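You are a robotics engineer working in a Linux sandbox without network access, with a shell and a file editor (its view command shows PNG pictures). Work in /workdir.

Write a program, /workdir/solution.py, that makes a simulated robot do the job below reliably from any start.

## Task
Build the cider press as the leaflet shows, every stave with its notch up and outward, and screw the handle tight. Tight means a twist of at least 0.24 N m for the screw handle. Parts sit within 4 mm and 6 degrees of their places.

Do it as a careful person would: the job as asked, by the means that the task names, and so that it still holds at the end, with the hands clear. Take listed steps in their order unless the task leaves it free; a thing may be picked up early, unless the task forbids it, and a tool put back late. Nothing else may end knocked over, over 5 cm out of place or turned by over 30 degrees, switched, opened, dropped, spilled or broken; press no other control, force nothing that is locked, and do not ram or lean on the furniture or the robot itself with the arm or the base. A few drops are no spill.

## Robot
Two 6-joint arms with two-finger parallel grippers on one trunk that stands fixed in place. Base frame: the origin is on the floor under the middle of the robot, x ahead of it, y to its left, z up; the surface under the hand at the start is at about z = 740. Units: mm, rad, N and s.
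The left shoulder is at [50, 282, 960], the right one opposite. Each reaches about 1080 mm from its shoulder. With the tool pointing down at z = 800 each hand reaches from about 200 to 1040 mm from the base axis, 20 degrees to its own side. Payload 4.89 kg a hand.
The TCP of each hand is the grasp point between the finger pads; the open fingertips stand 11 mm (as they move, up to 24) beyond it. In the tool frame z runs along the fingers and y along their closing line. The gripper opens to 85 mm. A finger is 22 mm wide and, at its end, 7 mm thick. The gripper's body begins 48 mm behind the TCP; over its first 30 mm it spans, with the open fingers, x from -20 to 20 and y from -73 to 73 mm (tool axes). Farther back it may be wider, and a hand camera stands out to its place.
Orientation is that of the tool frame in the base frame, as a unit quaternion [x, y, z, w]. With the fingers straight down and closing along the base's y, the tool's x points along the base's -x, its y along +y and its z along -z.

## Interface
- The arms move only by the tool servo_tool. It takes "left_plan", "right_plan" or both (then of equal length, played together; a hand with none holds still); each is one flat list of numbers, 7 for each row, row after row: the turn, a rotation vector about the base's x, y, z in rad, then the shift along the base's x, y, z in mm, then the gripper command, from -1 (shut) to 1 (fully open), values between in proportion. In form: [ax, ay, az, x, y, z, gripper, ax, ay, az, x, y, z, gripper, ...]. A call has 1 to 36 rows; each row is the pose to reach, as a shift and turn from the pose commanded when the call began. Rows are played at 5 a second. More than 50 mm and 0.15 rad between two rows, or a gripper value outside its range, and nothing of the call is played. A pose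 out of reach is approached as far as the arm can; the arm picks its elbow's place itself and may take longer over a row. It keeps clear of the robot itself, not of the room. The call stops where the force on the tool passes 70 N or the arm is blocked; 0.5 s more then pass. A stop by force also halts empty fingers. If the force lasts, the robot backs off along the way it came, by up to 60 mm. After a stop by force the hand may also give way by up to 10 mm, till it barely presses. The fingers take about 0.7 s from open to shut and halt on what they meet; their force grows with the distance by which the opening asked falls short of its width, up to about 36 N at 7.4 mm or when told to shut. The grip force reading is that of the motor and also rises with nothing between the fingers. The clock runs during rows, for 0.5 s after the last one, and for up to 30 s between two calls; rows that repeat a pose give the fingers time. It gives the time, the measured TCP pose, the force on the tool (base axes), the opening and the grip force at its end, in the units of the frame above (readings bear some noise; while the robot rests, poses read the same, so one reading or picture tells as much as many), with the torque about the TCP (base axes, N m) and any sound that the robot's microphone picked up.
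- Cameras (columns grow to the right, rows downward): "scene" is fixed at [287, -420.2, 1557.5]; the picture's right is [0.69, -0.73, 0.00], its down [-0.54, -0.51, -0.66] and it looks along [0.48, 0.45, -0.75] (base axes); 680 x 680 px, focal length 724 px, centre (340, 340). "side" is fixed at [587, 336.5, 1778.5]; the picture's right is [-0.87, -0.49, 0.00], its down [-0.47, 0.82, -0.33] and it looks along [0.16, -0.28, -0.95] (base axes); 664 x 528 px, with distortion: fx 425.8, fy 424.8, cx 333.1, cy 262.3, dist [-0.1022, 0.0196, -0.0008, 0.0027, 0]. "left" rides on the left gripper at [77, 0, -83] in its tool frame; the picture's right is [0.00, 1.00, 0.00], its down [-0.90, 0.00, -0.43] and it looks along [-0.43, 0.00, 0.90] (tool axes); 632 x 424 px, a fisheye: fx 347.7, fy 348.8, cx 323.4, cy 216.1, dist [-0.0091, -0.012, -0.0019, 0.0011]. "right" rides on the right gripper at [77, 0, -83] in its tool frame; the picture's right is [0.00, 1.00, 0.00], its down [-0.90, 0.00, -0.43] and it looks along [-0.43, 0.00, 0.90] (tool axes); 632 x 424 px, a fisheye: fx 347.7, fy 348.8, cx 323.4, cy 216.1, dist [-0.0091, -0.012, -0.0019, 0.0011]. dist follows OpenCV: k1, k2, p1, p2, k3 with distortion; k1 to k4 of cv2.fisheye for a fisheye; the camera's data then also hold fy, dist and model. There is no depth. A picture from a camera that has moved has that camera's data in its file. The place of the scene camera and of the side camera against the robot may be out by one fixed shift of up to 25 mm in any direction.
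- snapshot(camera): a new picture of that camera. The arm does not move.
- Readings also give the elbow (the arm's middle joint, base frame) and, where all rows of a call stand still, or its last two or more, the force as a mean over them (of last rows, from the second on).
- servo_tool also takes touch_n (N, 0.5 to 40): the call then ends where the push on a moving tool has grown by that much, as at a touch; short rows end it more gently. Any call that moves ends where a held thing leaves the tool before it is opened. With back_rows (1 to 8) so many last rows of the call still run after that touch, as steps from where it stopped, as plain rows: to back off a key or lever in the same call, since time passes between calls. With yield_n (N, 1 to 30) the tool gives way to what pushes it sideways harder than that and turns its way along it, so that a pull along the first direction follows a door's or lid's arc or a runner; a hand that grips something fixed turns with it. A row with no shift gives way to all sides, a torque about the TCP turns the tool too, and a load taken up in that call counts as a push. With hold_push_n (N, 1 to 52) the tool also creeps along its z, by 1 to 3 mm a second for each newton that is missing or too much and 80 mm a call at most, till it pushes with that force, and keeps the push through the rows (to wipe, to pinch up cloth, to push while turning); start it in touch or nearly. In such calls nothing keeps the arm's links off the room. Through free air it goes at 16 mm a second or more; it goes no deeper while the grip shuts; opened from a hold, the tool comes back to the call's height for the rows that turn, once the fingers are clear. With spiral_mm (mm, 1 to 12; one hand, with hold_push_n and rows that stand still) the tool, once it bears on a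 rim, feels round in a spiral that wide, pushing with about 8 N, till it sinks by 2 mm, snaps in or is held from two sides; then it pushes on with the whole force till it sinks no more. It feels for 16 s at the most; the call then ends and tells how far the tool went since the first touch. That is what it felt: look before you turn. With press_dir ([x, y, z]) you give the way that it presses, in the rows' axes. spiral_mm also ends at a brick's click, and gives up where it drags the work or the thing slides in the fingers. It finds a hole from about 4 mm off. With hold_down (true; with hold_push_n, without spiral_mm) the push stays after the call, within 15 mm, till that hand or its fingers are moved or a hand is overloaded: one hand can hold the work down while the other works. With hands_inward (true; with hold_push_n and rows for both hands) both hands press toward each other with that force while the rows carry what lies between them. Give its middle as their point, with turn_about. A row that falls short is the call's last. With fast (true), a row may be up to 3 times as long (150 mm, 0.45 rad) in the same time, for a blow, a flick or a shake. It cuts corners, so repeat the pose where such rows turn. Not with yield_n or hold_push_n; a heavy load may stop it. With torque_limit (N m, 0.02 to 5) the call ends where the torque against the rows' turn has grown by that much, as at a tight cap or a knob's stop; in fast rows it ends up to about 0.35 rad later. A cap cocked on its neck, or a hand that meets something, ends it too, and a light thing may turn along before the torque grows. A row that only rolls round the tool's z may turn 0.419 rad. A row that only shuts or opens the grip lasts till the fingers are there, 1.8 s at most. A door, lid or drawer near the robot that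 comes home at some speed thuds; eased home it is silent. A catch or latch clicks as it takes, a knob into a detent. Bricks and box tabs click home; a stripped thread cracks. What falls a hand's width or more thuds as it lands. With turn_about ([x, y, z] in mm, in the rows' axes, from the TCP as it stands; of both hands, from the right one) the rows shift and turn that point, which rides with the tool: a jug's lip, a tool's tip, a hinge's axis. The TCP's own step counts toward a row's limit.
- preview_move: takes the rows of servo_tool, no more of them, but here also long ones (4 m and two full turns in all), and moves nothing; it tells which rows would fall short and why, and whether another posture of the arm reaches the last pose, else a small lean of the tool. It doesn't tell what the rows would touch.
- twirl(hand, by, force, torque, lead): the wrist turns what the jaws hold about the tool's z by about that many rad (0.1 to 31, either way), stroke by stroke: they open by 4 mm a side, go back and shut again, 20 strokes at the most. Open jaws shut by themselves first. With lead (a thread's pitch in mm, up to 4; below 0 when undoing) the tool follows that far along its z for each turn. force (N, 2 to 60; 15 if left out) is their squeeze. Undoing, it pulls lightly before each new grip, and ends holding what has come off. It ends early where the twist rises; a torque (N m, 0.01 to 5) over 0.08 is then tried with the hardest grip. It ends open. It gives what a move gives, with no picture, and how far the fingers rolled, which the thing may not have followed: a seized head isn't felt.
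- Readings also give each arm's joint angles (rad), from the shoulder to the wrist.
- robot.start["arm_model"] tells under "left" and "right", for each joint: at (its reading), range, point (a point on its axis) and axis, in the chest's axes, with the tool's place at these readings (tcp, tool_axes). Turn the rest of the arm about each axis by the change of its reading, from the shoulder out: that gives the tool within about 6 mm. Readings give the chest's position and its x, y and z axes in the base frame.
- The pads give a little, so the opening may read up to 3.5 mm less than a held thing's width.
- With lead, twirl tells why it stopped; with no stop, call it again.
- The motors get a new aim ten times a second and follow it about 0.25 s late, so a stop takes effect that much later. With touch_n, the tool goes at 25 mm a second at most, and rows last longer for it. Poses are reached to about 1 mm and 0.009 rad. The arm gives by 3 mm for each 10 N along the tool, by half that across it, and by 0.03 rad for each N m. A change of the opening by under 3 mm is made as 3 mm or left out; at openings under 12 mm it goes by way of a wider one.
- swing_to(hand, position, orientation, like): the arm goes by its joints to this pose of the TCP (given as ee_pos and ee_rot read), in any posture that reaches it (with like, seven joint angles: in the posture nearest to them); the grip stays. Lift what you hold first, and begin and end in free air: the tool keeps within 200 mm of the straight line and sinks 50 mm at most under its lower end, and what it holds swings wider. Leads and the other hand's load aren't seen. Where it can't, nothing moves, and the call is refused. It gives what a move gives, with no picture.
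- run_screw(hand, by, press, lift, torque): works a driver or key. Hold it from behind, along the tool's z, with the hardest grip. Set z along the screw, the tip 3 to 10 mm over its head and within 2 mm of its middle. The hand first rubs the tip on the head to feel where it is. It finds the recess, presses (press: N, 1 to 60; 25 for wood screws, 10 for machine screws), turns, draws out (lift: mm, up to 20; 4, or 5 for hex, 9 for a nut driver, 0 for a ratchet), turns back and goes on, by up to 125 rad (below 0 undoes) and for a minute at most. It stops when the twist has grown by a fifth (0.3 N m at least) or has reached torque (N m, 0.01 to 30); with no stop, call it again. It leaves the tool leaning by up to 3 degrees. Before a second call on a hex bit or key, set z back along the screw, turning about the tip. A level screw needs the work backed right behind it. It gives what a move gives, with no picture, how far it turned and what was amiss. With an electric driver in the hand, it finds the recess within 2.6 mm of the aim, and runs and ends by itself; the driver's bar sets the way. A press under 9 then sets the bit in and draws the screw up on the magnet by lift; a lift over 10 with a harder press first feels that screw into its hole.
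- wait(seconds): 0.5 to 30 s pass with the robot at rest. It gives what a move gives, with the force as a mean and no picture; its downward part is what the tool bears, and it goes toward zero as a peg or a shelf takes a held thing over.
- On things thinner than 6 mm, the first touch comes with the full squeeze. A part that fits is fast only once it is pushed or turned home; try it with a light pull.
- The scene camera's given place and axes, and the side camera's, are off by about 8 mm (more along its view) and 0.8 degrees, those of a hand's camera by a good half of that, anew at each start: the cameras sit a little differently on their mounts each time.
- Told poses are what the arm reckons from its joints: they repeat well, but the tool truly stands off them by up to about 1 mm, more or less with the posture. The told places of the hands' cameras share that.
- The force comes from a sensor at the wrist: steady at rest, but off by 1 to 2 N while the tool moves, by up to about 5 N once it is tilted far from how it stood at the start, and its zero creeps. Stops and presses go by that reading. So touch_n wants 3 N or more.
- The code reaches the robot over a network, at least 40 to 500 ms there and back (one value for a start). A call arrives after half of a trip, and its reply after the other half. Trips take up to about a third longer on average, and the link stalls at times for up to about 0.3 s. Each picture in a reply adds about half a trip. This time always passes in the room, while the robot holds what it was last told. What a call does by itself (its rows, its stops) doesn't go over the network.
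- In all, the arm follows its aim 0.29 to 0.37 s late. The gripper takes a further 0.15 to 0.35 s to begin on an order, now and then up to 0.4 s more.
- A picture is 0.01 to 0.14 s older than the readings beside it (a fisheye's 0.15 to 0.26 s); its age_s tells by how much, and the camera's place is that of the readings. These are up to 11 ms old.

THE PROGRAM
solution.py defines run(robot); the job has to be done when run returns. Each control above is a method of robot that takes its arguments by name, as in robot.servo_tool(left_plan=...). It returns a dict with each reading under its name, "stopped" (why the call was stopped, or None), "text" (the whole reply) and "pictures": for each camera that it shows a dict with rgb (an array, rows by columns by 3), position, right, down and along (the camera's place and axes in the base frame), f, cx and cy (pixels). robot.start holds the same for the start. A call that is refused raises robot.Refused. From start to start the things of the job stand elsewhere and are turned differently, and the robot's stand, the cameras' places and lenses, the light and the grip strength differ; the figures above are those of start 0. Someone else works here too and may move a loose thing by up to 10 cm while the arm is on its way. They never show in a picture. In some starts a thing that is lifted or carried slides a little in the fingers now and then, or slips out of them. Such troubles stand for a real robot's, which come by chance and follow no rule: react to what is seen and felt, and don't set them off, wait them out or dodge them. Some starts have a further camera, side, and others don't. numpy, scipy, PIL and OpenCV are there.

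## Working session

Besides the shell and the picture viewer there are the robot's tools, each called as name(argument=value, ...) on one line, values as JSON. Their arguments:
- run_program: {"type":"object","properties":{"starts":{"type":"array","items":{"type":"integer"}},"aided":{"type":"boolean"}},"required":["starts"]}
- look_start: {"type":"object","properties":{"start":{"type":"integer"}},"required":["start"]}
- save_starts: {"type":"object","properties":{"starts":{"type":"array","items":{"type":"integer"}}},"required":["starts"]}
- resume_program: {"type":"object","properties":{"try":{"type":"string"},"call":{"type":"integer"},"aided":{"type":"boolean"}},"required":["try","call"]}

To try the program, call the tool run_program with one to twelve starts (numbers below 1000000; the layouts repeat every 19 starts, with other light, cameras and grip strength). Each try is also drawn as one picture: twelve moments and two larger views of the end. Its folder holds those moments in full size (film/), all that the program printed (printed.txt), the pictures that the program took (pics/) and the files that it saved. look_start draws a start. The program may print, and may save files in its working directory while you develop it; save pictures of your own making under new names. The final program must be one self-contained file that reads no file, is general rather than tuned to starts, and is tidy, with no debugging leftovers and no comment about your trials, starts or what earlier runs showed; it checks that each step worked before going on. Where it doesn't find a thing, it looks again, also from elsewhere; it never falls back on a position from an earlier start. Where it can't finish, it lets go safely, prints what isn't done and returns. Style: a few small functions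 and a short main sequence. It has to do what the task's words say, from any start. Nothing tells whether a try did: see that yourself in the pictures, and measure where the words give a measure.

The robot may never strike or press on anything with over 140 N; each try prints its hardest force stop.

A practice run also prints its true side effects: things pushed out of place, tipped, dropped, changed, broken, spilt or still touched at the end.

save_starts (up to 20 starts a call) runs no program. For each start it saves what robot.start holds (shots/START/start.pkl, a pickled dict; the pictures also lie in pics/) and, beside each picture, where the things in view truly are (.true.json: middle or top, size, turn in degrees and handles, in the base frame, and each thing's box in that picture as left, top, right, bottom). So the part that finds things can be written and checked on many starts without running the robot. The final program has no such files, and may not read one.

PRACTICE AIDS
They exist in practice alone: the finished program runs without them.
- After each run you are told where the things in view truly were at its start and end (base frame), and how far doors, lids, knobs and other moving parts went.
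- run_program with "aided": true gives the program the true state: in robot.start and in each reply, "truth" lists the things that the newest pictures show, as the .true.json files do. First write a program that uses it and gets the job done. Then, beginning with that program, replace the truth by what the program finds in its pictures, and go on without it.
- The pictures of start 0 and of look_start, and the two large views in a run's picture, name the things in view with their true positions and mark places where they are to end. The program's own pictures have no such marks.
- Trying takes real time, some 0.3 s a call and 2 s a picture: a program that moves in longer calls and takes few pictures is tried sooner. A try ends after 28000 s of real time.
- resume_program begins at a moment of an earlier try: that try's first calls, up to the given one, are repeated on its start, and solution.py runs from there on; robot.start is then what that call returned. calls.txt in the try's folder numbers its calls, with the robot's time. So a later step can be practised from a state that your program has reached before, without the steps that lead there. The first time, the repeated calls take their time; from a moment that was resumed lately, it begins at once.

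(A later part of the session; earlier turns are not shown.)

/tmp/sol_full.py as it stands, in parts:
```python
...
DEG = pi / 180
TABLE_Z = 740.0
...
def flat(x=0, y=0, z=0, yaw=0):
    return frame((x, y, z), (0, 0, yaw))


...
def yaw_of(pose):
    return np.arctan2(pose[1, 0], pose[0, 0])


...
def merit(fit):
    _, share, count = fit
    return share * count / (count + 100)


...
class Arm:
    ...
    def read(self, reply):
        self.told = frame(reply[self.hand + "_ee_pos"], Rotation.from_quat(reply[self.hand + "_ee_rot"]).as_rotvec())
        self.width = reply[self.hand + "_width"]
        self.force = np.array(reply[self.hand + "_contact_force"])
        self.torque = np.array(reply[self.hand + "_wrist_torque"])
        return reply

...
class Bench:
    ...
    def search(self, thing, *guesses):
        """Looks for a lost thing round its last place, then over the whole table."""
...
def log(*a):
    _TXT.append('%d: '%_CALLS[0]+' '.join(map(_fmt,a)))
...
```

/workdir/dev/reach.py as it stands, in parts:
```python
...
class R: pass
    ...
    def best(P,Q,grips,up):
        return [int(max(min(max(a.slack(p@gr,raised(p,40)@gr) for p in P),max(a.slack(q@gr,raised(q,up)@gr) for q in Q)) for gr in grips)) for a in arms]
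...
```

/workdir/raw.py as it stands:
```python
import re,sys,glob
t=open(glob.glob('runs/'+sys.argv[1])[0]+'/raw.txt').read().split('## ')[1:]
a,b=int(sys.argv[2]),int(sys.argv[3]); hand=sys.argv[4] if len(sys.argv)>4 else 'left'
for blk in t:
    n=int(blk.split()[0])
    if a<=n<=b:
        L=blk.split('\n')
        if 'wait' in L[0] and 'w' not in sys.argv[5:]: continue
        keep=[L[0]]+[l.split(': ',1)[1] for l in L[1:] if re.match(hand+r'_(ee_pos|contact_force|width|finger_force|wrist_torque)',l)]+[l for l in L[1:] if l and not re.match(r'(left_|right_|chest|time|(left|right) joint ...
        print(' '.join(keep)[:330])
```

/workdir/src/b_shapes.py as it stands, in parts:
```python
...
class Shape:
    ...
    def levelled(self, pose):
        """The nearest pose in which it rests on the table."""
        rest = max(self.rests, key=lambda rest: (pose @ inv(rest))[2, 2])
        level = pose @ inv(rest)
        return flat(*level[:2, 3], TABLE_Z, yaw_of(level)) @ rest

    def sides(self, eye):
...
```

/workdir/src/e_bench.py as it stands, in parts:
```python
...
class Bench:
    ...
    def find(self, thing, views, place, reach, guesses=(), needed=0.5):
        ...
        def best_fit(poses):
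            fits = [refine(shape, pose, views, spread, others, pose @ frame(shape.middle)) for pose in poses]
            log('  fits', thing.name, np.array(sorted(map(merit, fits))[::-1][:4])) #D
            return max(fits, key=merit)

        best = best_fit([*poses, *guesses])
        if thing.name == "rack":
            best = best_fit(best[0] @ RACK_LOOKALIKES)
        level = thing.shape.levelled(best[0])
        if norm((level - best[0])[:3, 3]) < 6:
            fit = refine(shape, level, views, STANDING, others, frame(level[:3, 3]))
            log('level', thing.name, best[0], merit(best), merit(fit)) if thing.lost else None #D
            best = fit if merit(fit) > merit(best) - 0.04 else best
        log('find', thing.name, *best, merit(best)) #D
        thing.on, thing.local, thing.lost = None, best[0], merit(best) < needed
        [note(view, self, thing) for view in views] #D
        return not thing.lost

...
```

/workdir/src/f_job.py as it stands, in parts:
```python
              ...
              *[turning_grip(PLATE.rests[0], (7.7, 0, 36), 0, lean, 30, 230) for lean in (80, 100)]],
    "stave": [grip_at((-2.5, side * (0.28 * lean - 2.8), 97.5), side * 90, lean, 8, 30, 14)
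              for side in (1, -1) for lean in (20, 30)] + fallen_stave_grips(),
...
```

```bash
cd /workdir; grep -n -i "force on the tool\|passed\|blocked\|70 N" runs/029_start142/raw.txt | cut -c1-260 | head; sed -n '/^41[0-9]:/,/^45[0-9]:/p' runs/029_start142/log.txt | cut -c1-150 | head -30; tail -32 runs/029_start142/log.txt | cut -c1-120
```

```text
1414:stopped in row 9 (right hand): the force on the tool changed by as much as was asked; the commanded pose now lies on the row's line, as far along as the tool got
3152:stopped in row 5 (right hand): the force on the tool changed by as much as was asked; the commanded pose now lies on the row's line, as far along as the tool got
3370:stops so far: 1, the hardest at 70 N
3371:stopped in row 2 (right hand): the force on the tool passed its limit at 70 N (the readings are from after the stop); the commanded pose is now the measured one
3393:stops so far: 1, the hardest at 70 N
3415:stops so far: 1, the hardest at 70 N
3438:stops so far: 1, the hardest at 70 N
3460:stops so far: 1, the hardest at 70 N
3482:stops so far: 1, the hardest at 70 N
3505:stops so far: 1, the hardest at 70 N
410: lower 12.80 (-0.20 -1.50 -1.40) (0.24 0.19 -0.01)
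414:   see pan 90 [0.2 0.3 -0.1|0.0 0.0 -0.0] 0.76 165
414:   see hoop 90 [0.2 -0.0 -0.2|0.9 -0.1 -0.5] 0.74 315
414: sits hoop [0.0 -0.3 -0.1|0.9 -0.1 -0.5]
414: == block 11 right 56.03 direct [718.4 -295.8 740.0|0.0 0.0 56.1] [-9.1 0.0 29.6|0.0 155.0 0.0]
418:   see block 91 [0.3 -0.2 0.0|0.0 0.0 -0.3] 0.70 115
421:   see block 92 [-1.0 0.1 0.0|0.0 0.0 0.4] 0.06 115
421: TROUBLE the block is not where it was
434:   fits block (0.73 0.73 0.41 0.37)
434: level block [738.9 -217.7 738.5|-0.5 0.0 54.1] 0.73 0.67
434: find block [738.9 -217.7 738.5|-0.5 0.0 54.1] 0.86 558 0.73
434: == block 11 right 56.25 direct [738.9 -217.7 738.5|-0.5 0.0 54.1] [-9.1 0.0 29.6|0.0 155.0 0.0]
437:   see block 97 [0.4 -0.3 -0.0|0.0 0.0 -0.1] 0.83 115
440:   see block 98 [0.1 0.2 0.0|0.0 0.0 -0.2] 0.73 115
441: down [-0.3 -0.4 -0.4|0.0 0.4 -0.1] (0.80 -0.40 -0.60)
442: shut 44.00 (0.70 -0.60 -0.50)
443: lifted 44.00 (0.30 0.30 -1.70)
446:   held block 99 [0.8 0.1 1.2|0.3 -0.3 0.2] 0.69 99   alt 0.70
446:   see pan 99 [0.0 -0.2 0.2|0.0 0.0 -0.0] 0.90 207
448: lower 60.49 (1.00 -0.30 -0.80) (0.06 0.16 0.02)
448: over (0, 0) [0.3 -0.2 60.5|0.1 -0.3 0.1] (1.00 -0.30 -0.80)
449: lower 49.49 (1.60 -0.20 -0.60) (0.04 0.15 0.02)
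450: lower -0.19 (5.00 -0.50 4.30) (0.08 0.18 0.04)
495: over (0, 0) [-0.1 -0.3 10.8|-0.2 -0.1 0.1] (0.00 -0.40 -2.10)
496: lower 1.10 (1.00 -0.30 -2.40) (0.08 0.15 0.04)
497: lower 0.23 (-0.10 -0.50 -2.10) (0.16 0.01 0.04)
501:   see pan 108 [-0.6 0.2 0.0|0.0 0.0 0.4] 0.79 100
501:   see handle 108 [0.6 -0.4 -0.1|-0.3 0.0 -0.2] 0.70 195
501: sits handle [0.2 0.0 -0.1|-0.3 0.0 -0.6]
506: handle [-0.0 0.0 193.0|0.0 0.0 26.4]
506:   see handle 109 [-0.2 -0.4 -0.3|0.0 0.0 0.1] 0.70 205
508: round [-0.4 -0.1 0.5|0.2 0.3 0.2] (-0.50 -1.50 0.60)
511: twirl [827.8 76.3 967.3|3.4 179.9 -0.4]
514: handle [-0.0 0.0 181.0|0.0 0.0 14.9]
514:   see handle 110 [0.1 -0.2 0.7|0.0 0.0 -0.2] 0.69 189
516: round [0.1 -0.1 -0.4|-0.3 0.1 -0.3] (0.30 -1.60 0.40)
524: twist 0.00
528: twist 0.08
532: twist 0.10
536: twist 0.17
540: twist 0.14
544: twist 0.04
548: twist 0.08
552: twist 0.04
556: twist -0.00
560: twist -0.10
564: twist -0.22
568: twist 0.19
572: twist 0.32
576: twist 0.31
580: twist 0.29
584: twist 0.37
588: twist 0.44
592: handle [-0.0 0.0 181.0|0.0 0.0 177.6]
592:   see handle 111 [0.2 0.1 0.6|0.0 0.0 0.1] 0.76 157
```

```bash
cd /workdir; sed -n '3368,3372p' runs/029_start142/raw.txt | cut -c1-200; awk 'NR<3371 && /^##/{l=$0} END{print l}' runs/029_start142/raw.txt; awk 'NR<=3371 && /^##/{l=$0} NR==3371{print l}' runs/029_start142/raw.txt; python3 raw.py 029_start142 180 196 right | cut -c1-200; sed -n '/^17[0-9]:/,/^20[0-9]:/p' runs/029_start142/log.txt | cut -c1-150 | head -30
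```

```text
chest position: [0.0, -0.0, 960.2]
chest axes: [[1.0, 0.0, 0.0], [0.0, 1.0, 0.0], [0.0, 0.0, 1.0]]
stops so far: 1, the hardest at 70 N
stopped in row 2 (right hand): the force on the tool passed its limit at 70 N (the readings are from after the stop); the commanded pose is now the measured one
## 206 servo_tool {}
## 205 servo_tool {}
## 205 servo_tool {}
180 servo_tool {'touch_n': 6} [837.4, -201.8, 870.4] [0.0, -0.8, 1.6] [0.19, 0.0, -0.02] 21.6 0.2
181 servo_tool {} [837.4, -201.8, 870.4] [0.2, -0.9, 1.3] [0.2, 0.01, -0.02] 8.0 44.1
182 servo_tool {} [837.3, -201.7, 904.8] [0.1, -0.9, 1.2] [0.2, 0.03, -0.04] 8.0 43.8
183 servo_tool {} [849.3, 21.9, 1011.7] [0.0, -0.3, -0.2] [0.05, 0.01, 0.03] 8.0 44.1
186 servo_tool {} [847.9, 22.2, 1009.9] [-0.1, -0.3, -0.3] [0.06, 0.0, 0.03] 8.0 43.4
187 servo_tool {'touch_n': 7} [848.0, 21.9, 905.2] [0.3, -0.6, -0.7] [0.1, 0.03, 0.05] 8.0 43.5
190 servo_tool {} [848.2, 22.6, 905.1] [-0.5, -0.9, -1.0] [0.15, -0.08, 0.04] 8.0 44.2
191 servo_tool {'touch_n': 7} [848.9, 22.5, 895.2] [1.2, -1.1, -0.1] [0.11, -0.15, 0.04] 8.0 43.6
192 servo_tool {'touch_n': 7} [849.1, 22.8, 884.4] [0.3, -1.1, 0.2] [0.09, -0.16, 0.03] 8.0 43.7 stopped in row 5 (right hand): the force on the tool changed by as much as was asked; the commanded pos
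193 servo_tool {'touch_n': 7} [849.2, 22.8, 884.4] [-0.3, -0.7, 2.7] [0.01, -0.09, 0.01] 8.0 43.8
194 servo_tool {} [847.7, 22.8, 883.0] [-0.2, -0.6, 2.4] [0.04, 0.05, 0.02] 17.6 0.1
195 servo_tool {} [834.8, 15.4, 924.1] [-0.3, -0.1, -0.4] [0.04, -0.05, 0.0] 17.6 0.0
173:   see pan 40 [0.1 -0.2 0.0|0.0 0.0 0.1] 0.82 340
173:   see stave 40 [0.0 -0.1 -0.2|0.4 -0.2 0.4] 0.75 96
173: sits stave [0.2 -0.1 -0.2|0.4 -0.2 0.2]
173: == stave 3 right 53.26 direct [835.0 -205.2 748.8|-0.0 -0.0 -177.3] [-2.5 -5.4 120.1|-116.4 116.4 20.5]
176:   see rack 41 [-0.2 0.1 0.0|0.0 0.0 0.1] 0.90 102
176:   see stave 41 [-0.1 1.3 0.0|0.0 0.0 -0.1] 0.81 84
179:   see rack 42 [-0.3 0.4 0.0|0.0 0.0 -0.0] 0.74 103
179:   see stave 42 [0.2 0.3 0.0|0.0 0.0 -0.1] 0.59 76
180: down [-0.1 -0.4 -0.3|-0.0 0.1 0.1] (0.00 -0.80 1.60)
181: shut 8.00 (0.20 -0.90 1.30)
182: lifted 8.00 (0.10 -0.90 1.20)
185:   held stave 43 [-0.3 -0.0 1.1|-0.1 -0.1 -0.0] 0.82 94   alt 0.83
185:   see pan 43 [0.4 0.8 -0.0|0.0 0.0 -0.6] 0.95 302
187: lower 20.32 (0.30 -0.60 -0.70) (0.10 0.03 0.05)
189:   see pan 44 [-0.4 -0.7 -0.0|0.0 0.0 -0.0] 0.88 231
190: over (0, 0) [-0.3 -0.1 20.3|0.1 -0.2 0.1] (-0.50 -0.90 -1.00)
191: lower 10.36 (1.20 -1.10 -0.10) (0.11 -0.15 0.04)
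192: lower -0.45 (0.30 -1.10 0.20) (0.09 -0.16 0.03)
193: lower -0.45 (-0.30 -0.70 2.70) (0.01 -0.09 0.01)
197:   see pan 45 [-0.1 0.1 0.0|0.0 0.0 -0.2] 0.89 281
197:   see stave 45 [0.1 0.1 -0.1|0.2 -0.2 -0.8] 0.86 97
197: sits stave [0.0 0.3 -0.1|0.2 -0.2 -0.6]
197: == stave 4 right 48.37 direct [839.3 -281.5 748.8|-0.0 -0.0 -177.2] [-2.5 -6.4 118.3|-110.4 110.4 29.6]
200:   see rack 46 [0.5 -0.1 0.0|0.0 0.0 0.0] 0.98 44
```

```bash
cd /workdir; python3 raw.py 029_start142 197 218 right | cut -c1-230; sed -n '/^200:/,/^225:/p' runs/029_start142/log.txt | cut -c1-150 | head -20; sed -n '3350,3369p' runs/029_start142/raw.txt | cut -c1-200 | grep "right"; cat raw.py
```

```text
198 servo_tool {} [840.0, -255.1, 973.1] [1.1, -0.9, 2.2] [0.27, 0.13, -0.11] 21.6 0.1
201 servo_tool {} [841.3, -275.9, 898.0] [0.2, -1.2, 1.7] [0.27, 0.02, -0.04] 21.6 0.1
204 servo_tool {'touch_n': 6} [841.2, -277.2, 868.4] [0.4, -0.6, 1.9] [0.21, 0.05, -0.06] 21.6 0.2
205 servo_tool {} [841.4, -277.7, 869.0] [0.6, -1.0, 2.6] [0.32, 0.14, -0.1] 8.0 43.8 stops so far: 1, the hardest at 70 N stopped in row 2 (right hand): the force on the tool passed its limit at 70 N (the readings are from after 
206 servo_tool {} [841.5, -277.8, 905.0] [0.2, -0.9, 1.4] [0.23, 0.02, -0.07] 8.0 43.8 stops so far: 1, the hardest at 70 N
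207 servo_tool {} [872.1, 39.5, 1009.9] [-0.1, 0.1, -1.5] [0.06, -0.04, 0.02] 8.0 44.1 stops so far: 1, the hardest at 70 N
210 servo_tool {} [873.2, 37.8, 1008.1] [-0.7, -0.2, -1.0] [0.09, -0.1, 0.01] 8.0 42.7 stops so far: 1, the hardest at 70 N
211 servo_tool {'touch_n': 7} [872.7, 38.1, 903.1] [-0.6, 0.0, -1.3] [0.07, -0.09, 0.0] 8.0 43.7 stops so far: 1, the hardest at 70 N
214 servo_tool {'touch_n': 7} [873.1, 37.8, 894.2] [0.4, 2.3, -0.1] [0.27, -0.15, 0.0] 8.0 43.4 stops so far: 1, the hardest at 70 N
215 servo_tool {'touch_n': 7} [872.9, 37.9, 883.2] [-0.1, 2.8, 4.5] [0.26, -0.12, -0.02] 8.0 43.4 stops so far: 1, the hardest at 70 N
216 servo_tool {'touch_n': 7} [872.8, 37.9, 883.1] [-0.4, 2.8, 9.7] [0.22, -0.02, 0.0] 8.0 44.1 stops so far: 1, the hardest at 70 N
217 servo_tool {} [872.8, 37.6, 883.3] [-0.8, -0.3, -1.1] [0.11, -0.11, 0.01] 17.6 0.0 stops so far: 1, the hardest at 70 N
218 servo_tool {} [859.7, 18.3, 915.2] [-0.2, -0.5, -1.7] [0.18, -0.06, 0.02] 17.6 0.1 stops so far: 1, the hardest at 70 N
200:   see rack 46 [0.5 -0.1 0.0|0.0 0.0 0.0] 0.98 44
200:   see stave 46 [-0.0 1.0 0.0|0.0 0.0 0.0] 0.88 110
203:   see rack 47 [0.2 0.3 0.0|0.0 0.0 0.2] 0.94 48
203:   see stave 47 [-0.0 1.0 0.0|0.0 0.0 -0.0] 0.82 105
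204: down [-0.0 0.0 -0.1|-0.1 -0.2 -0.2] (0.40 -0.60 1.90)
205: shut 8.00 (0.60 -1.00 2.60)
206: lifted 8.00 (0.20 -0.90 1.40)
209:   held stave 48 [-0.3 -0.3 0.8|-0.9 0.5 -0.2] 0.88 101   alt 0.88
209:   see pan 48 [-0.0 1.2 -0.0|0.0 0.0 -0.0] 0.97 210
211: lower 19.57 (-0.60 0.00 -1.30) (0.07 -0.09 0.00)
213:   see pan 49 [0.0 -0.7 0.1|0.0 0.0 -0.4] 0.82 127
213: over (0, 0) [0.3 0.4 19.6|0.3 0.0 0.6] (-0.50 -0.30 -1.20)
214: lower 10.60 (0.40 2.30 -0.10) (0.27 -0.15 0.00)
215: lower -0.40 (-0.10 2.80 4.50) (0.26 -0.12 -0.02)
216: lower -0.49 (-0.40 2.80 9.70) (0.22 -0.02 0.00)
220:   see pan 50 [-0.0 -0.3 -0.2|0.0 0.0 1.2] 0.86 172
220:   see stave 50 [0.1 0.1 0.1|0.3 -0.1 0.5] 0.83 95
220: sits stave [0.2 -1.5 0.2|0.3 -0.1 -0.8]
220: == stave 5 left 16.95 direct [868.9 336.0 750.0|0.0 0.0 155.3] [-2.5 6.4 118.3|110.4 110.4 -29.6]
224:   see rack 51 [-0.0 1.9 0.0|0.0 0.0 0.1] 0.70 108
right_ee_pos: [841.4, -277.7, 869.0]
right_ee_rot: [0.663, 0.701, -0.181, 0.19]
right_contact_force: [0.6, -1.0, 2.6]
right_mean force: [-0.11, -0.32, 4.07]
right_wrist_torque: [0.32, 0.14, -0.1]
right_width: 8.0
right_finger_force: 43.8
right_joint angles: [0.164, 0.923, 0.0, 0.991, 1.848, 2.098, 1.696]
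right_elbow: [393.1, -358.0, 1216.1]
right joints allow a turn about the tool's z of: [1.222, -4.712]
import re,sys,glob
t=open(glob.glob('runs/'+sys.argv[1])[0]+'/raw.txt').read().split('## ')[1:]
a,b=int(sys.argv[2]),int(sys.argv[3]); hand=sys.argv[4] if len(sys.argv)>4 else 'left'
for blk in t:
    n=int(blk.split()[0])
    if a<=n<=b:
        L=blk.split('\n')
        if 'wait' in L[0] and 'w' not in sys.argv[5:]: continue
        keep=[L[0]]+[l.split(': ',1)[1] for l in L[1:] if re.match(hand+r'_(ee_pos|contact_force|width|finger_force|wrist_torque)',l)]+[l for l in L[1:] if l and not re.match(r'(left_|right_|chest|time|(left|right) joints allow)',l)]
        print(' '.join(keep)[:330])
```

```bash
cd /workdir; grep -c "passed its limit" runs/*/raw.txt | grep -v ":0"; python3 - <<'E'
def sub(f,a,b):
    s=open(f).read(); assert s.count(a)==1,(f,a,s.count(a)); open(f,'w').write(s.replace(a,b))
B,E_,F='src/b_shapes.py','src/e_bench.py','src/f_job.py'
sub(B,'''        """The nearest pose in which it rests on the table."""
        rest = max(self.rests, key=lambda rest: (pose @ inv(rest))[2, 2])
        level = pose @ inv(rest)
        return flat(*level[:2, 3], TABLE_Z, yaw_of(level)) @ rest
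''','''        """The pose, set squarely on the table if it is nearly so."""
        for rest in self.rests:
            level = pose @ inv(rest)
            if level[2, 2] > np.cos(4 * DEG) and -6 < level[2, 3] - TABLE_Z < 3:
                return flat(*level[:2, 3], TABLE_Z, yaw_of(level)) @ rest
        return pose
''')
s=open(E_).read()
a=s.index('        level = thing.shape.levelled(best[0])'); b=s.index("        log('find', thing.name")
s=s[:a]+s[b:]; open(E_,'w').write(s)
sub(E_,'thing.on, thing.local, thing.lost = None, best[0], merit(best) < needed','thing.on, thing.local, thing.lost = None, thing.shape.levelled(best[0]), merit(best) < needed')
sub(F,'side * (0.28 * lean - 2.8), 97.5)','side * (0.28 * lean - 2.8), 94.3 + 0.17 * lean)')
E
sed -n '/def find(self/,/def search/p' src/e_bench.py; sed -n '/^GRIPS/,/^}/p' src/f_job.py | head -8
```

```text
runs/007_start1/raw.txt:1
runs/007_start2/raw.txt:1
runs/007_start3/raw.txt:1
runs/029_start142/raw.txt:1
    def find(self, thing, views, place, reach, guesses=(), needed=0.5):
        """Takes the best pose for a thing, with all that is on it, in reach of a place. Tells whether it is sure."""
        riders = [rider for rider in self.things if rider.on is thing]
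        shape, others = Shape(2 * pi if riders else thing.shape.period), self.solids(thing, *riders)
        for part in (thing, *riders):
            shape.add(part.shape, flat() if part is thing else part.local)
        if thing.name == "stave":
            known = [stave.pose for stave in self.things if stave.name == "stave" and stave is not thing]
            poses, spread = stave_candidates(views, known, others, place, reach), (2, 2, 2, .03, .03, .05)
        elif thing.lost and thing.name in LOOSE:
            poses, spread = fallen_candidates(thing.shape, views, others, place, reach), (2, 2, 2, .03, .03, .03)
        else:
            poses, spread = level_candidates(shape, views, others, place, reach), (4, 4, 1, 0, 0, .05)

        def best_fit(poses):
            fits = [refine(shape, pose, views, spread, others, pose @ frame(shape.middle)) for pose in poses]
            log('  fits', thing.name, np.array(sorted(map(merit, fits))[::-1][:4])) #D
            return max(fits, key=merit)

        best = best_fit([*poses, *guesses])
        if thing.name == "rack":
            best = best_fit(best[0] @ RACK_LOOKALIKES)
        log('find', thing.name, *best, merit(best)) #D
        thing.on, thing.local, thing.lost = None, thing.shape.levelled(best[0]), merit(best) < needed
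        [note(view, self, thing) for view in views] #D
        return not thing.lost

    def search(self, thing, *guesses):
GRIPS = {
    "plate": [grip_at((5.8, 0, 80), 0, 35, 30, 40),
              turning_grip(PLATE.rests[0], (7.7, 0, 38), 0, 55.4, 30, 130),
              *[turning_grip(PLATE.rests[0], (7.7, 0, 36), 0, lean, 30, 230) for lean in (80, 100)]],
    "stave": [grip_at((-2.5, side * (0.28 * lean - 2.8), 94.3 + 0.17 * lean), side * 90, lean, 8, 30, 14)
              for side in (1, -1) for lean in (20, 30)] + fallen_stave_grips(),
    "hoop": [grip_at((80.5, 0, 9), heading, 0, 33, 35) for heading in (90, -90)],
    "block": [*[grip_at((0, 0, 10), 0, lean, 44, 40) for lean in (0, 25)],
```

```bash
cd /workdir; cat > dev/slips.py <<'E'
import glob,re,sys,pickle,numpy as np
n=0
for d in sorted(glob.glob('/workdir/runs/*')):
    try: t=open(d+'/raw.txt').read(); log=open(d+'/log.txt').read()
    except Exception: continue
    if 'INJECTED' in log or 'FORCE' in log or d[-12:]<sys.argv[1] and d.split('/')[-1]<sys.argv[1]: continue
    if '== handle' in log: n+=1
    B=t.split('## ')[1:]
    cal=re.search(r'calibrated right \S+ \[(\S+) (\S+)',log)
    if not cal: continue
    pan=np.array([float(cal[1]),float(cal[2])])
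    for i,b in enumerate(B):
        m=re.search(r'row (\d+) \((\w+) hand\): the held thing left',b)
        if not m: continue
        k=int(b.split()[0]); h=m[2]; pos=lambda b:np.array(eval(re.search(h+r'_ee_pos: (.*)',b)[1])); tm=lambda b:float(re.search(r'time_s: (\S+)',b)[1])
        L=[l for l in log.split('\n') if l and int(l.split(':')[0])<k]
        name=[l for l in L if '== ' in l][-1].split()[2]; ks=int([l for l in L if 'shut' in l][-1].split(':')[0]); bs=[x for x in B if int(x.split()[0])==ks][0]
        p,q=pos(b),pos(bs); after=[l for l in log.split('\n') if 'find '+name in l and int(l.split(':')[0])>k]
        print(d.split('/')[-1][-12:],'%-6s'%name,'dt %4.1f'%(tm(b)-tm(bs)),'up %3.0f'%(p-q)[2],'went %3.0f'%np.linalg.norm((p-q)[:2]),'to pan %3.0f'%np.linalg.norm(p[:2]-pan),re.search(r'\[.*\]',after[0])[0] if after else '')
print(n,'full runs')
E
python3 dev/slips.py 012
```

```text
Traceback (most recent call last):
  File "/workdir/dev/slips.py", line 17, in <module>
    name=[l for l in L if '== ' in l][-1].split()[2]; ks=int([l for l in L if 'shut' in l][-1].split(':')[0]); bs=[x for x in B if int(x.split()[0])==ks][0]
                                                             ~~~~~~~~~~~~~~~~~~~~~~~~~~~~~^^^^
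IndexError: list index out of range
```

```bash
cd /workdir; sed -i "s/^        name=\[l for l in L if '== '/        if not [l for l in L if 'shut' in l]: continue\n        name=[l for l in L if '== '/" dev/slips.py; python3 dev/slips.py 012 | cut -c1-130
```

```text
014_start23 stave  dt  1.6 up  35 went   0 to pan 328 
014_start25 washer dt  3.6 up 156 went   0 to pan 158 
019_start47 plate  dt  2.3 up  35 went   0 to pan 225 [716.7 -111.2 740.5|-0.0 0.0 0.0]
019_start47 washer dt  1.9 up  34 went   0 to pan 193 [645.0 124.9 739.9|-0.0 0.0 -0.0]
019_start47 handle dt  3.9 up 139 went   1 to pan 334 [641.8 -141.0 741.2|0.0 -0.0 107.6]
019_start57 stave  dt  5.5 up 204 went 175 to pan 188 [672.2 -108.3 747.0|-111.3 -28.6 -110.4]
019_start57 block  dt  3.4 up 141 went   1 to pan 465 [662.5 -354.3 740.0|-0.0 0.0 55.3]
026_start116 block  dt  5.8 up 216 went  80 to pan 406 [539.6 -477.1 739.2|-0.0 -0.0 111.0]
026_start116 washer dt  2.1 up  35 went   0 to pan 271 [598.8 -270.8 739.7|-0.0 0.0 -0.0]
026_start117 washer dt  1.8 up  36 went   0 to pan 252 [371.7 -130.5 739.6|0.0 0.0 -4.5]
026_start118 stave  dt  6.5 up 206 went 111 to pan 179 [577.6 248.2 740.4|-0.0 0.0 115.4]
026_start118 hoop   dt  4.2 up 207 went   0 to pan 289 [424.3 406.1 740.6|-0.0 0.0 163.4]
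026_start118 washer dt  1.8 up  35 went   0 to pan 280 [291.7 -134.7 740.7|0.0 0.0 -7.1]
027_start120 stave  dt  5.9 up 205 went 232 to pan 134 [643.5 -139.3 740.0|-0.0 -0.0 -179.8]
027_start120 handle dt  3.4 up 138 went   0 to pan 384 [457.5 -297.5 755.9|66.9 72.9 72.9]
027_start127 stave  dt  6.1 up 205 went 100 to pan 152 [689.7 207.7 740.0|0.0 0.0 137.2]
027_start127 block  dt  6.2 up 216 went 292 to pan 166 [581.5 -149.6 740.0|0.0 0.0 99.9]
027_start127 block  dt  1.9 up  35 went   0 to pan 204 [584.2 -151.0 740.0|0.0 0.0 107.3]
027_start128 stave  dt  1.6 up  32 went   0 to pan 318 [747.7 -193.9 750.3|0.4 -0.1 165.2]
027_start133 stave  dt  1.8 up  32 went   0 to pan 357 [877.8 442.8 749.4|0.2 0.6 164.9]
027_start133 block  dt  4.5 up 190 went   1 to pan 464 [687.8 -352.7 740.0|0.0 0.0 20.0]
027_start133 washer dt  1.9 up  35 went   0 to pan 236 [614.1 -79.7 740.0|0.0 0.0 -0.0]
029_start129 stave  dt  7.8 up 204 went 257 to pan 124 [766.0 158.4 740.0|0.0 0.0 62.2]
029_start131 washer dt  3.3 up  94 went   0 to pan 188 [280.6 115.7 740.0|0.0 0.0 -0.5]
029_start134 stave  dt  1.8 up  34 went   0 to pan 360 [588.0 -167.3 750.1|0.3 0.6 -179.4]
33 full runs
```

```bash
cd /workdir; grep -ih "crack\|sound\|thud\|click" runs/02[6-9]*/raw.txt | cut -c1-80 | sort | uniq -c | head; tail -14 runs/029_start130/calls.txt | cut -c1-140; grep -n "twist" runs/029_start130/log.txt | tail -4; grep -h "arm_hand\|== handle" runs/029_start130/log.txt | cut -c1-60
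```

```text
      8 heard: thud
540 1110.3 s wait
541 1111.4 s servo_tool
542 1112.4 s wait
543 1113.5 s wait
544 1114.6 s wait
545 1115.7 s servo_tool
546 1116.7 s wait
547 1117.8 s wait
548 1118.9 s wait
549 1121.4 s servo_tool
550 1123.3 s servo_tool
551 1124.4 s wait
552 1124.5 s snapshot
553 1129.3 s servo_tool
350:536: twist -0.08
351:540: twist 0.02
352:544: twist 0.20
353:548: twist 0.58
470: == handle 11 right 62.64 direct [441.0 -336.1 740.0|0.0
```

```bash
cd /workdir && ls && cat mk.sh fin.sh && wc -l src/*
```

```text
dev
fin.sh
keep012.py
lg.sh
mk.sh
mont.py
pics
raw.py
runs
shots
sm.sh
solution.py
src
src_old
start0
tab.py
v
#!/bin/bash
# dev build: ./mk.sh [main]
cd /workdir; if [ -n "$1" ]; then cat src/[a-y]_*.py "$@" dev/dbg.py > solution.py; else cat src/*_*.py dev/dbg.py > solution.py; fi; python3 -c "import ast;ast.parse(open('solution.py').read())"
#!/bin/bash
# final build
cd /workdir; cat src/*_*.py | grep -v '#D$' > solution.py; python3 -c "import ast;ast.parse(open('solution.py').read())"; awk 'length>120{print FILENAME": "FNR": "length}' solution.py; grep -n 'log(\|note(\|inject(' solution.py; wc -l solution.py
   86 src/a_frames.py
  200 src/b_shapes.py
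  287 src/c_vision.py
  123 src/d_arm.py
  223 src/e_bench.py
  393 src/f_job.py
 1312 total
```

```bash
cd /workdir && cat src/a_frames.py src/b_shapes.py
```

```text
"""Builds the cider press in the leaflet's order and screws its handle tight.

Every part is found by matching a model of its edges to the hand cameras' pictures. The cameras
are calibrated on the pan first. Lengths are in mm, angles in rad, poses are 4 x 4 matrices.
"""
import contextlib
import functools
import itertools
import operator
from collections import Counter, namedtuple

import cv2
import numpy as np
from numpy import pi
from numpy.linalg import inv, norm
from scipy.optimize import least_squares, linear_sum_assignment
from scipy.spatial.transform import Rotation
from scipy.stats import qmc

DEG = pi / 180
TABLE_Z = 740.0
CLEAR_Z = TABLE_Z + 250     # a hand this high passes over all parts


class Failed(Exception):
    """A step did not work, but may be tried again."""


class Hopeless(Exception):
    """The job can't be finished."""


# ---------------------------------------------------------------- poses

def frame(position=(0, 0, 0), turn=(0, 0, 0)):
    pose = np.eye(4)
    pose[:3, :3] = cv2.Rodrigues(np.array(turn, float))[0]
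    pose[:3, 3] = position
    return pose


def flat(x=0, y=0, z=0, yaw=0):
    return frame((x, y, z), (0, 0, yaw))


def tilt(x=0, y=0):
    """A turn about a level axis, in degrees."""
    return frame(turn=(x * DEG, y * DEG, 0))


def nudge(six):
    return frame(six[:3], six[3:6])


def raised(pose, by):
    return flat(z=by) @ pose


def carry(pose, points):
    return points @ pose[:3, :3].T + pose[:3, 3]


def turn_of(pose):
    return Rotation.from_matrix(pose[:3, :3]).as_rotvec()


def yaw_of(pose):
    return np.arctan2(pose[1, 0], pose[0, 0])


def turned_like(model, pose, period):
    """A pose turned about its z as near to another as a period allows; without a period, all the way."""
    yaw = yaw_of(inv(pose) @ model)
    return pose @ flat(yaw=round(yaw / period) * period if period else yaw)


def finger_length(opening):
    """How far the fingertips stand beyond the TCP."""
    return 11 + 0.92 * (np.sqrt(57.15 ** 2 - (opening / 2 - 4.9) ** 2) - 43)


def tool_at(tips, heading, lean, opening):
    """Tool pose with the fingertips round a point. With a lean, they point along the heading."""
    return flat(*tips, heading) @ frame(turn=(0, pi - lean, 0)) @ flat(z=-finger_length(opening))


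# ---------------------------------------------------------------- models of the parts

class Shape:
    """Edges to look for and convex solids that hide them."""

    def __init__(self, period=None, colour=None):
        self.period = period            # the turn after which it looks the same; None if round
        self.colour = colour            # a mix of R, G, B that is greater left of every edge
        self.edges = np.zeros((0, 6))   # point and tangent
        self.rods = []                  # cylinders, whose sides depend on the viewpoint
        self.solids = []                # rows n, d of the half-spaces n.x + d < 0
        self.corners = []               # of those solids that are boxes
        self.rests = [flat()]           # the poses in which it can lie on the table, upright first

    def line(self, a, b, gap=4.0):
        a, b = np.array(a, float), np.array(b, float)
        count = max(2, int(norm(b - a) / gap))
        points = a + (b - a) * ((np.arange(count) + 1) / (count + 1))[:, None]
        self.edges = np.vstack([self.edges, np.hstack([points, np.tile((b - a) / norm(b - a), (count, 1))])])
        return self

    def loop(self, corners, gap=4.0):
        for a, b in zip(corners, np.roll(corners, -1, axis=0)):
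            self.line(a, b, gap)
        return self

    def circle(self, radius, z, sense=1):
        a = np.linspace(0, 2 * pi, int(np.clip(2.4 * radius, 24, 120)), endpoint=False)
        cos, sin = np.cos(a), np.sin(a)
        rows = np.c_[radius * cos, radius * sin, 0 * a + z, -sense * sin, sense * cos, 0 * a]
        self.edges = np.vstack([self.edges, rows])
        return self

    def lump(self, xs, ys, zs):
        normals = np.kron(np.eye(3), [[-1], [1]])
        self.solids.append(np.c_[normals, [xs[0], -xs[1], ys[0], -ys[1], zs[0], -zs[1]]])
        self.corners.append(np.array(list(itertools.product(xs, ys, zs))))
        return self

    def box(self, xs, ys, zs, gap=4.0):
        corners = [(xs[i], ys[j]) for i, j in ((0, 0), (1, 0), (1, 1), (0, 1))]
        for z in zs:
            self.loop([(*c, z) for c in corners], gap)
        for c in corners:
            self.line((*c, zs[0]), (*c, zs[1]), gap)
        return self.lump(xs, ys, zs)

    def drum(self, radius, zs):
        a = np.arange(20) * pi / 10
        sides = np.c_[np.cos(a), np.sin(a), 0 * a, 0 * a - 0.985 * radius]
        self.solids.append(np.vstack([sides, [0, 0, -1, zs[0]], [0, 0, 1, -zs[1]]]))
        return self

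    def rod(self, a, b, radius):
        self.rods.append((np.array(a, float), np.array(b, float), radius))
        return self

    def cylinder(self, radius, zs):
        self.rod((0, 0, zs[0]), (0, 0, zs[1]), radius).drum(radius, zs)
        return self.circle(radius, zs[0]).circle(radius, zs[1])

    def add(self, other, pose):
        moved = np.c_[carry(pose, other.edges[:, :3]), other.edges[:, 3:] @ pose[:3, :3].T]
        self.edges = np.vstack([self.edges, moved])
        self.rods += [(carry(pose, a), carry(pose, b), radius) for a, b, radius in other.rods]
        self.solids += [solid @ inv(pose) for solid in other.solids]
        self.corners += [carry(pose, corners) for corners in other.corners]
        return self

    def falls(self, *turns):
        """Adds the rests into which these turns bring it, with its middle over the origin."""
        for turn in turns:
            pose = turn @ frame(-self.middle)
            self.rests.append(raised(pose, -self.lowest(pose)))
        return self

    @property
    def middle(self):
        return (self.edges[:, :3].min(axis=0) + self.edges[:, :3].max(axis=0)) / 2

    def lowest(self, pose):
        return carry(pose, self.edges[:, :3])[:, 2].min()

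    def levelled(self, pose):
        """The pose, set squarely on the table if it is nearly so."""
        for rest in self.rests:
            level = pose @ inv(rest)
            if level[2, 2] > np.cos(4 * DEG) and -6 < level[2, 3] - TABLE_Z < 3:
                return flat(*level[:2, 3], TABLE_Z, yaw_of(level)) @ rest
        return pose

    def sides(self, eye):
        """The sides of the cylinders as seen from a place."""
        sides = Shape()
        for a, b, radius in self.rods:
            axis = (b - a) / norm(b - a)
            out = eye - a - (eye - a) @ axis * axis
            if norm(out) > 3 * radius:
                cos = radius / norm(out)
                for sin in np.sqrt(1 - cos ** 2) * np.array([1, -1]):
                    off = (cos * out + sin * np.cross(axis, out)) * cos
                    sides.line(a + off, b + off)
        return sides.edges


def pan_shape():
    """The spout points along -y; socket k lies at 30 k degrees."""
    pan = Shape(pi / 6, colour=(1, -0.7, 0)).circle(101, 42).circle(96.5, 42, sense=-1).circle(74.2, 39.7)
    socket = Shape().loop([(53, -13, 39.7), (53, 13, 39.7), (67.7, 13, 39.7), (67.7, -13, 39.7)])
    for k in range(12):
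        pan.add(socket, flat(yaw=k * pi / 6))
    return pan.drum(7.5, (43, 201))


def stave_shape():
    """The notch is at the top, on the +x side; the tongue beside it is tapered. Short edges weigh more."""
    stave = Shape(2 * pi)
    for y in (-12, 12):
        for x, low, high in ((-6.5, 0, 108), (6.5, 0, 92), (1.5, 92, 108)):
            stave.line((x, y, low), (x, y, high))
        stave.line((-6.5, y, 0), (6.5, y, 0), 1.1).line((1.5, y, 92), (6.5, y, 92), 0.7)
        stave.line((-5.5, y / 1.2, 112), (-1, y / 1.2, 112), 0.7)
    for x, z, half in ((-6.5, 0, 12), (6.5, 0, 12), (1.5, 92, 12), (6.5, 92, 12), (-5.5, 112, 10), (-1, 112, 10)):
        stave.line((x, -half, z), (x, half, z), 2.5)
    stave.lump((-6.5, 6.5), (-12, 12), (0, 92)).lump((-6.5, 1.5), (-12, 12), (91, 107.5))
    stave.lump((-5.5, -1), (-10, 10), (107, 112))
    return stave.falls(*[tilt(y=-90) @ flat(yaw=k * pi / 2) for k in range(4)])


def hoop_shape():
    """The lugs lie along x."""
    hoop = Shape(pi).circle(67, 20).circle(64, 20).circle(67, 0).circle(64, 0)
    for k in range(36):
        hoop.add(Shape().lump((64.1, 66.8), (-5.9, 5.9), (0, 20)), flat(yaw=k * pi / 18))
    lug = Shape().lump((94, 97), (-21.5, 21.5), (0, 20))
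    for z, (x, y) in itertools.product((0, 20), ((97, 21.5), (94, 18.5))):
        lug.line((x, -y, z), (x, y, z)).line((65, y, z), (x, y, z)).line((65, -y, z), (x, -y, z))
    lug.lump((64, 97), (18.5, 21.5), (0, 20)).lump((64, 97), (-21.5, -18.5), (0, 20))
    return hoop.add(lug, flat()).add(lug, flat(yaw=pi))


def block_shape():
    block = Shape(pi).box((-45, 45), (-22, 22), (0, 28)).circle(7.5, 28).circle(7.5, 0)
    return block.falls(tilt(x=90), tilt(y=-90), tilt(y=90))


def handle_shape():
    """The bar lies along x, somewhat below the hub's middle."""
    handle = Shape(pi).cylinder(16, (0, 34)).circle(7, 34).circle(7, 0)
    arm = Shape().cylinder(6, (52, 64)).rod((0, 0, 18), (0, 0, 52), 4).drum(3.8, (16, 52))
    for side in (90, -90):
        handle.add(arm, flat(z=12) @ tilt(y=side))
    return handle.falls(tilt(x=90), tilt(x=180))


def gripper_shape(opening):
    hand = Shape().lump((-20, 20), (-75, 75), (-80, -48))
    tip, gap = finger_length(opening), opening / 2
    for side in (1, -1):
        hand.lump((-11, 11), sorted((side * gap, side * (gap + 13))), (tip - 38, tip))
        hand.lump((-20, 20), sorted((side * gap, side * 75)), (-50, tip - 40))
    return hand


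PAN = pan_shape()
SPOUT = Shape(2 * pi, PAN.colour).line((-5.5, -103, 29), (-5.5, -125, 29), 2).line((5.5, -125, 29), (5.5, -103, 29), 2)
STAVE = stave_shape()
RACK = Shape(pi).box((-35, 35), (-120, 120), (0, 10), 7).box((-19.5, 19.5), (-120, 120), (10, 30), 7)
PLATE = Shape().cylinder(51.5, (0, 8)).cylinder(15, (8, 104)).circle(7.3, 104).falls(tilt(y=110.8))
HOOP = hoop_shape()
BLOCK = block_shape()
WASHER = Shape().cylinder(20, (0, 10)).circle(8.2, 10)
HANDLE = handle_shape()


class Thing:
    """A shape with its pose: in the base frame, or in the frame of the thing that it is on."""

    def __init__(self, name, shape, local=None, on=None):
        self.name, self.shape, self.local, self.on = name, shape, local, on
        self.lost = False
        self.tries = Counter()          # how often each arm has gone for it with each grip

    @property
    def pose(self):
        return self.local if self.on is None else self.on.pose @ self.local

    @pose.setter
    def pose(self, pose):
        self.local = pose if self.on is None else inv(self.on.pose) @ pose

    def put_on(self, other):
        pose, self.on = self.pose, other
        self.pose = pose

    def solids(self):
        back = inv(self.pose)
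        return [solid @ back for solid in self.shape.solids]
```

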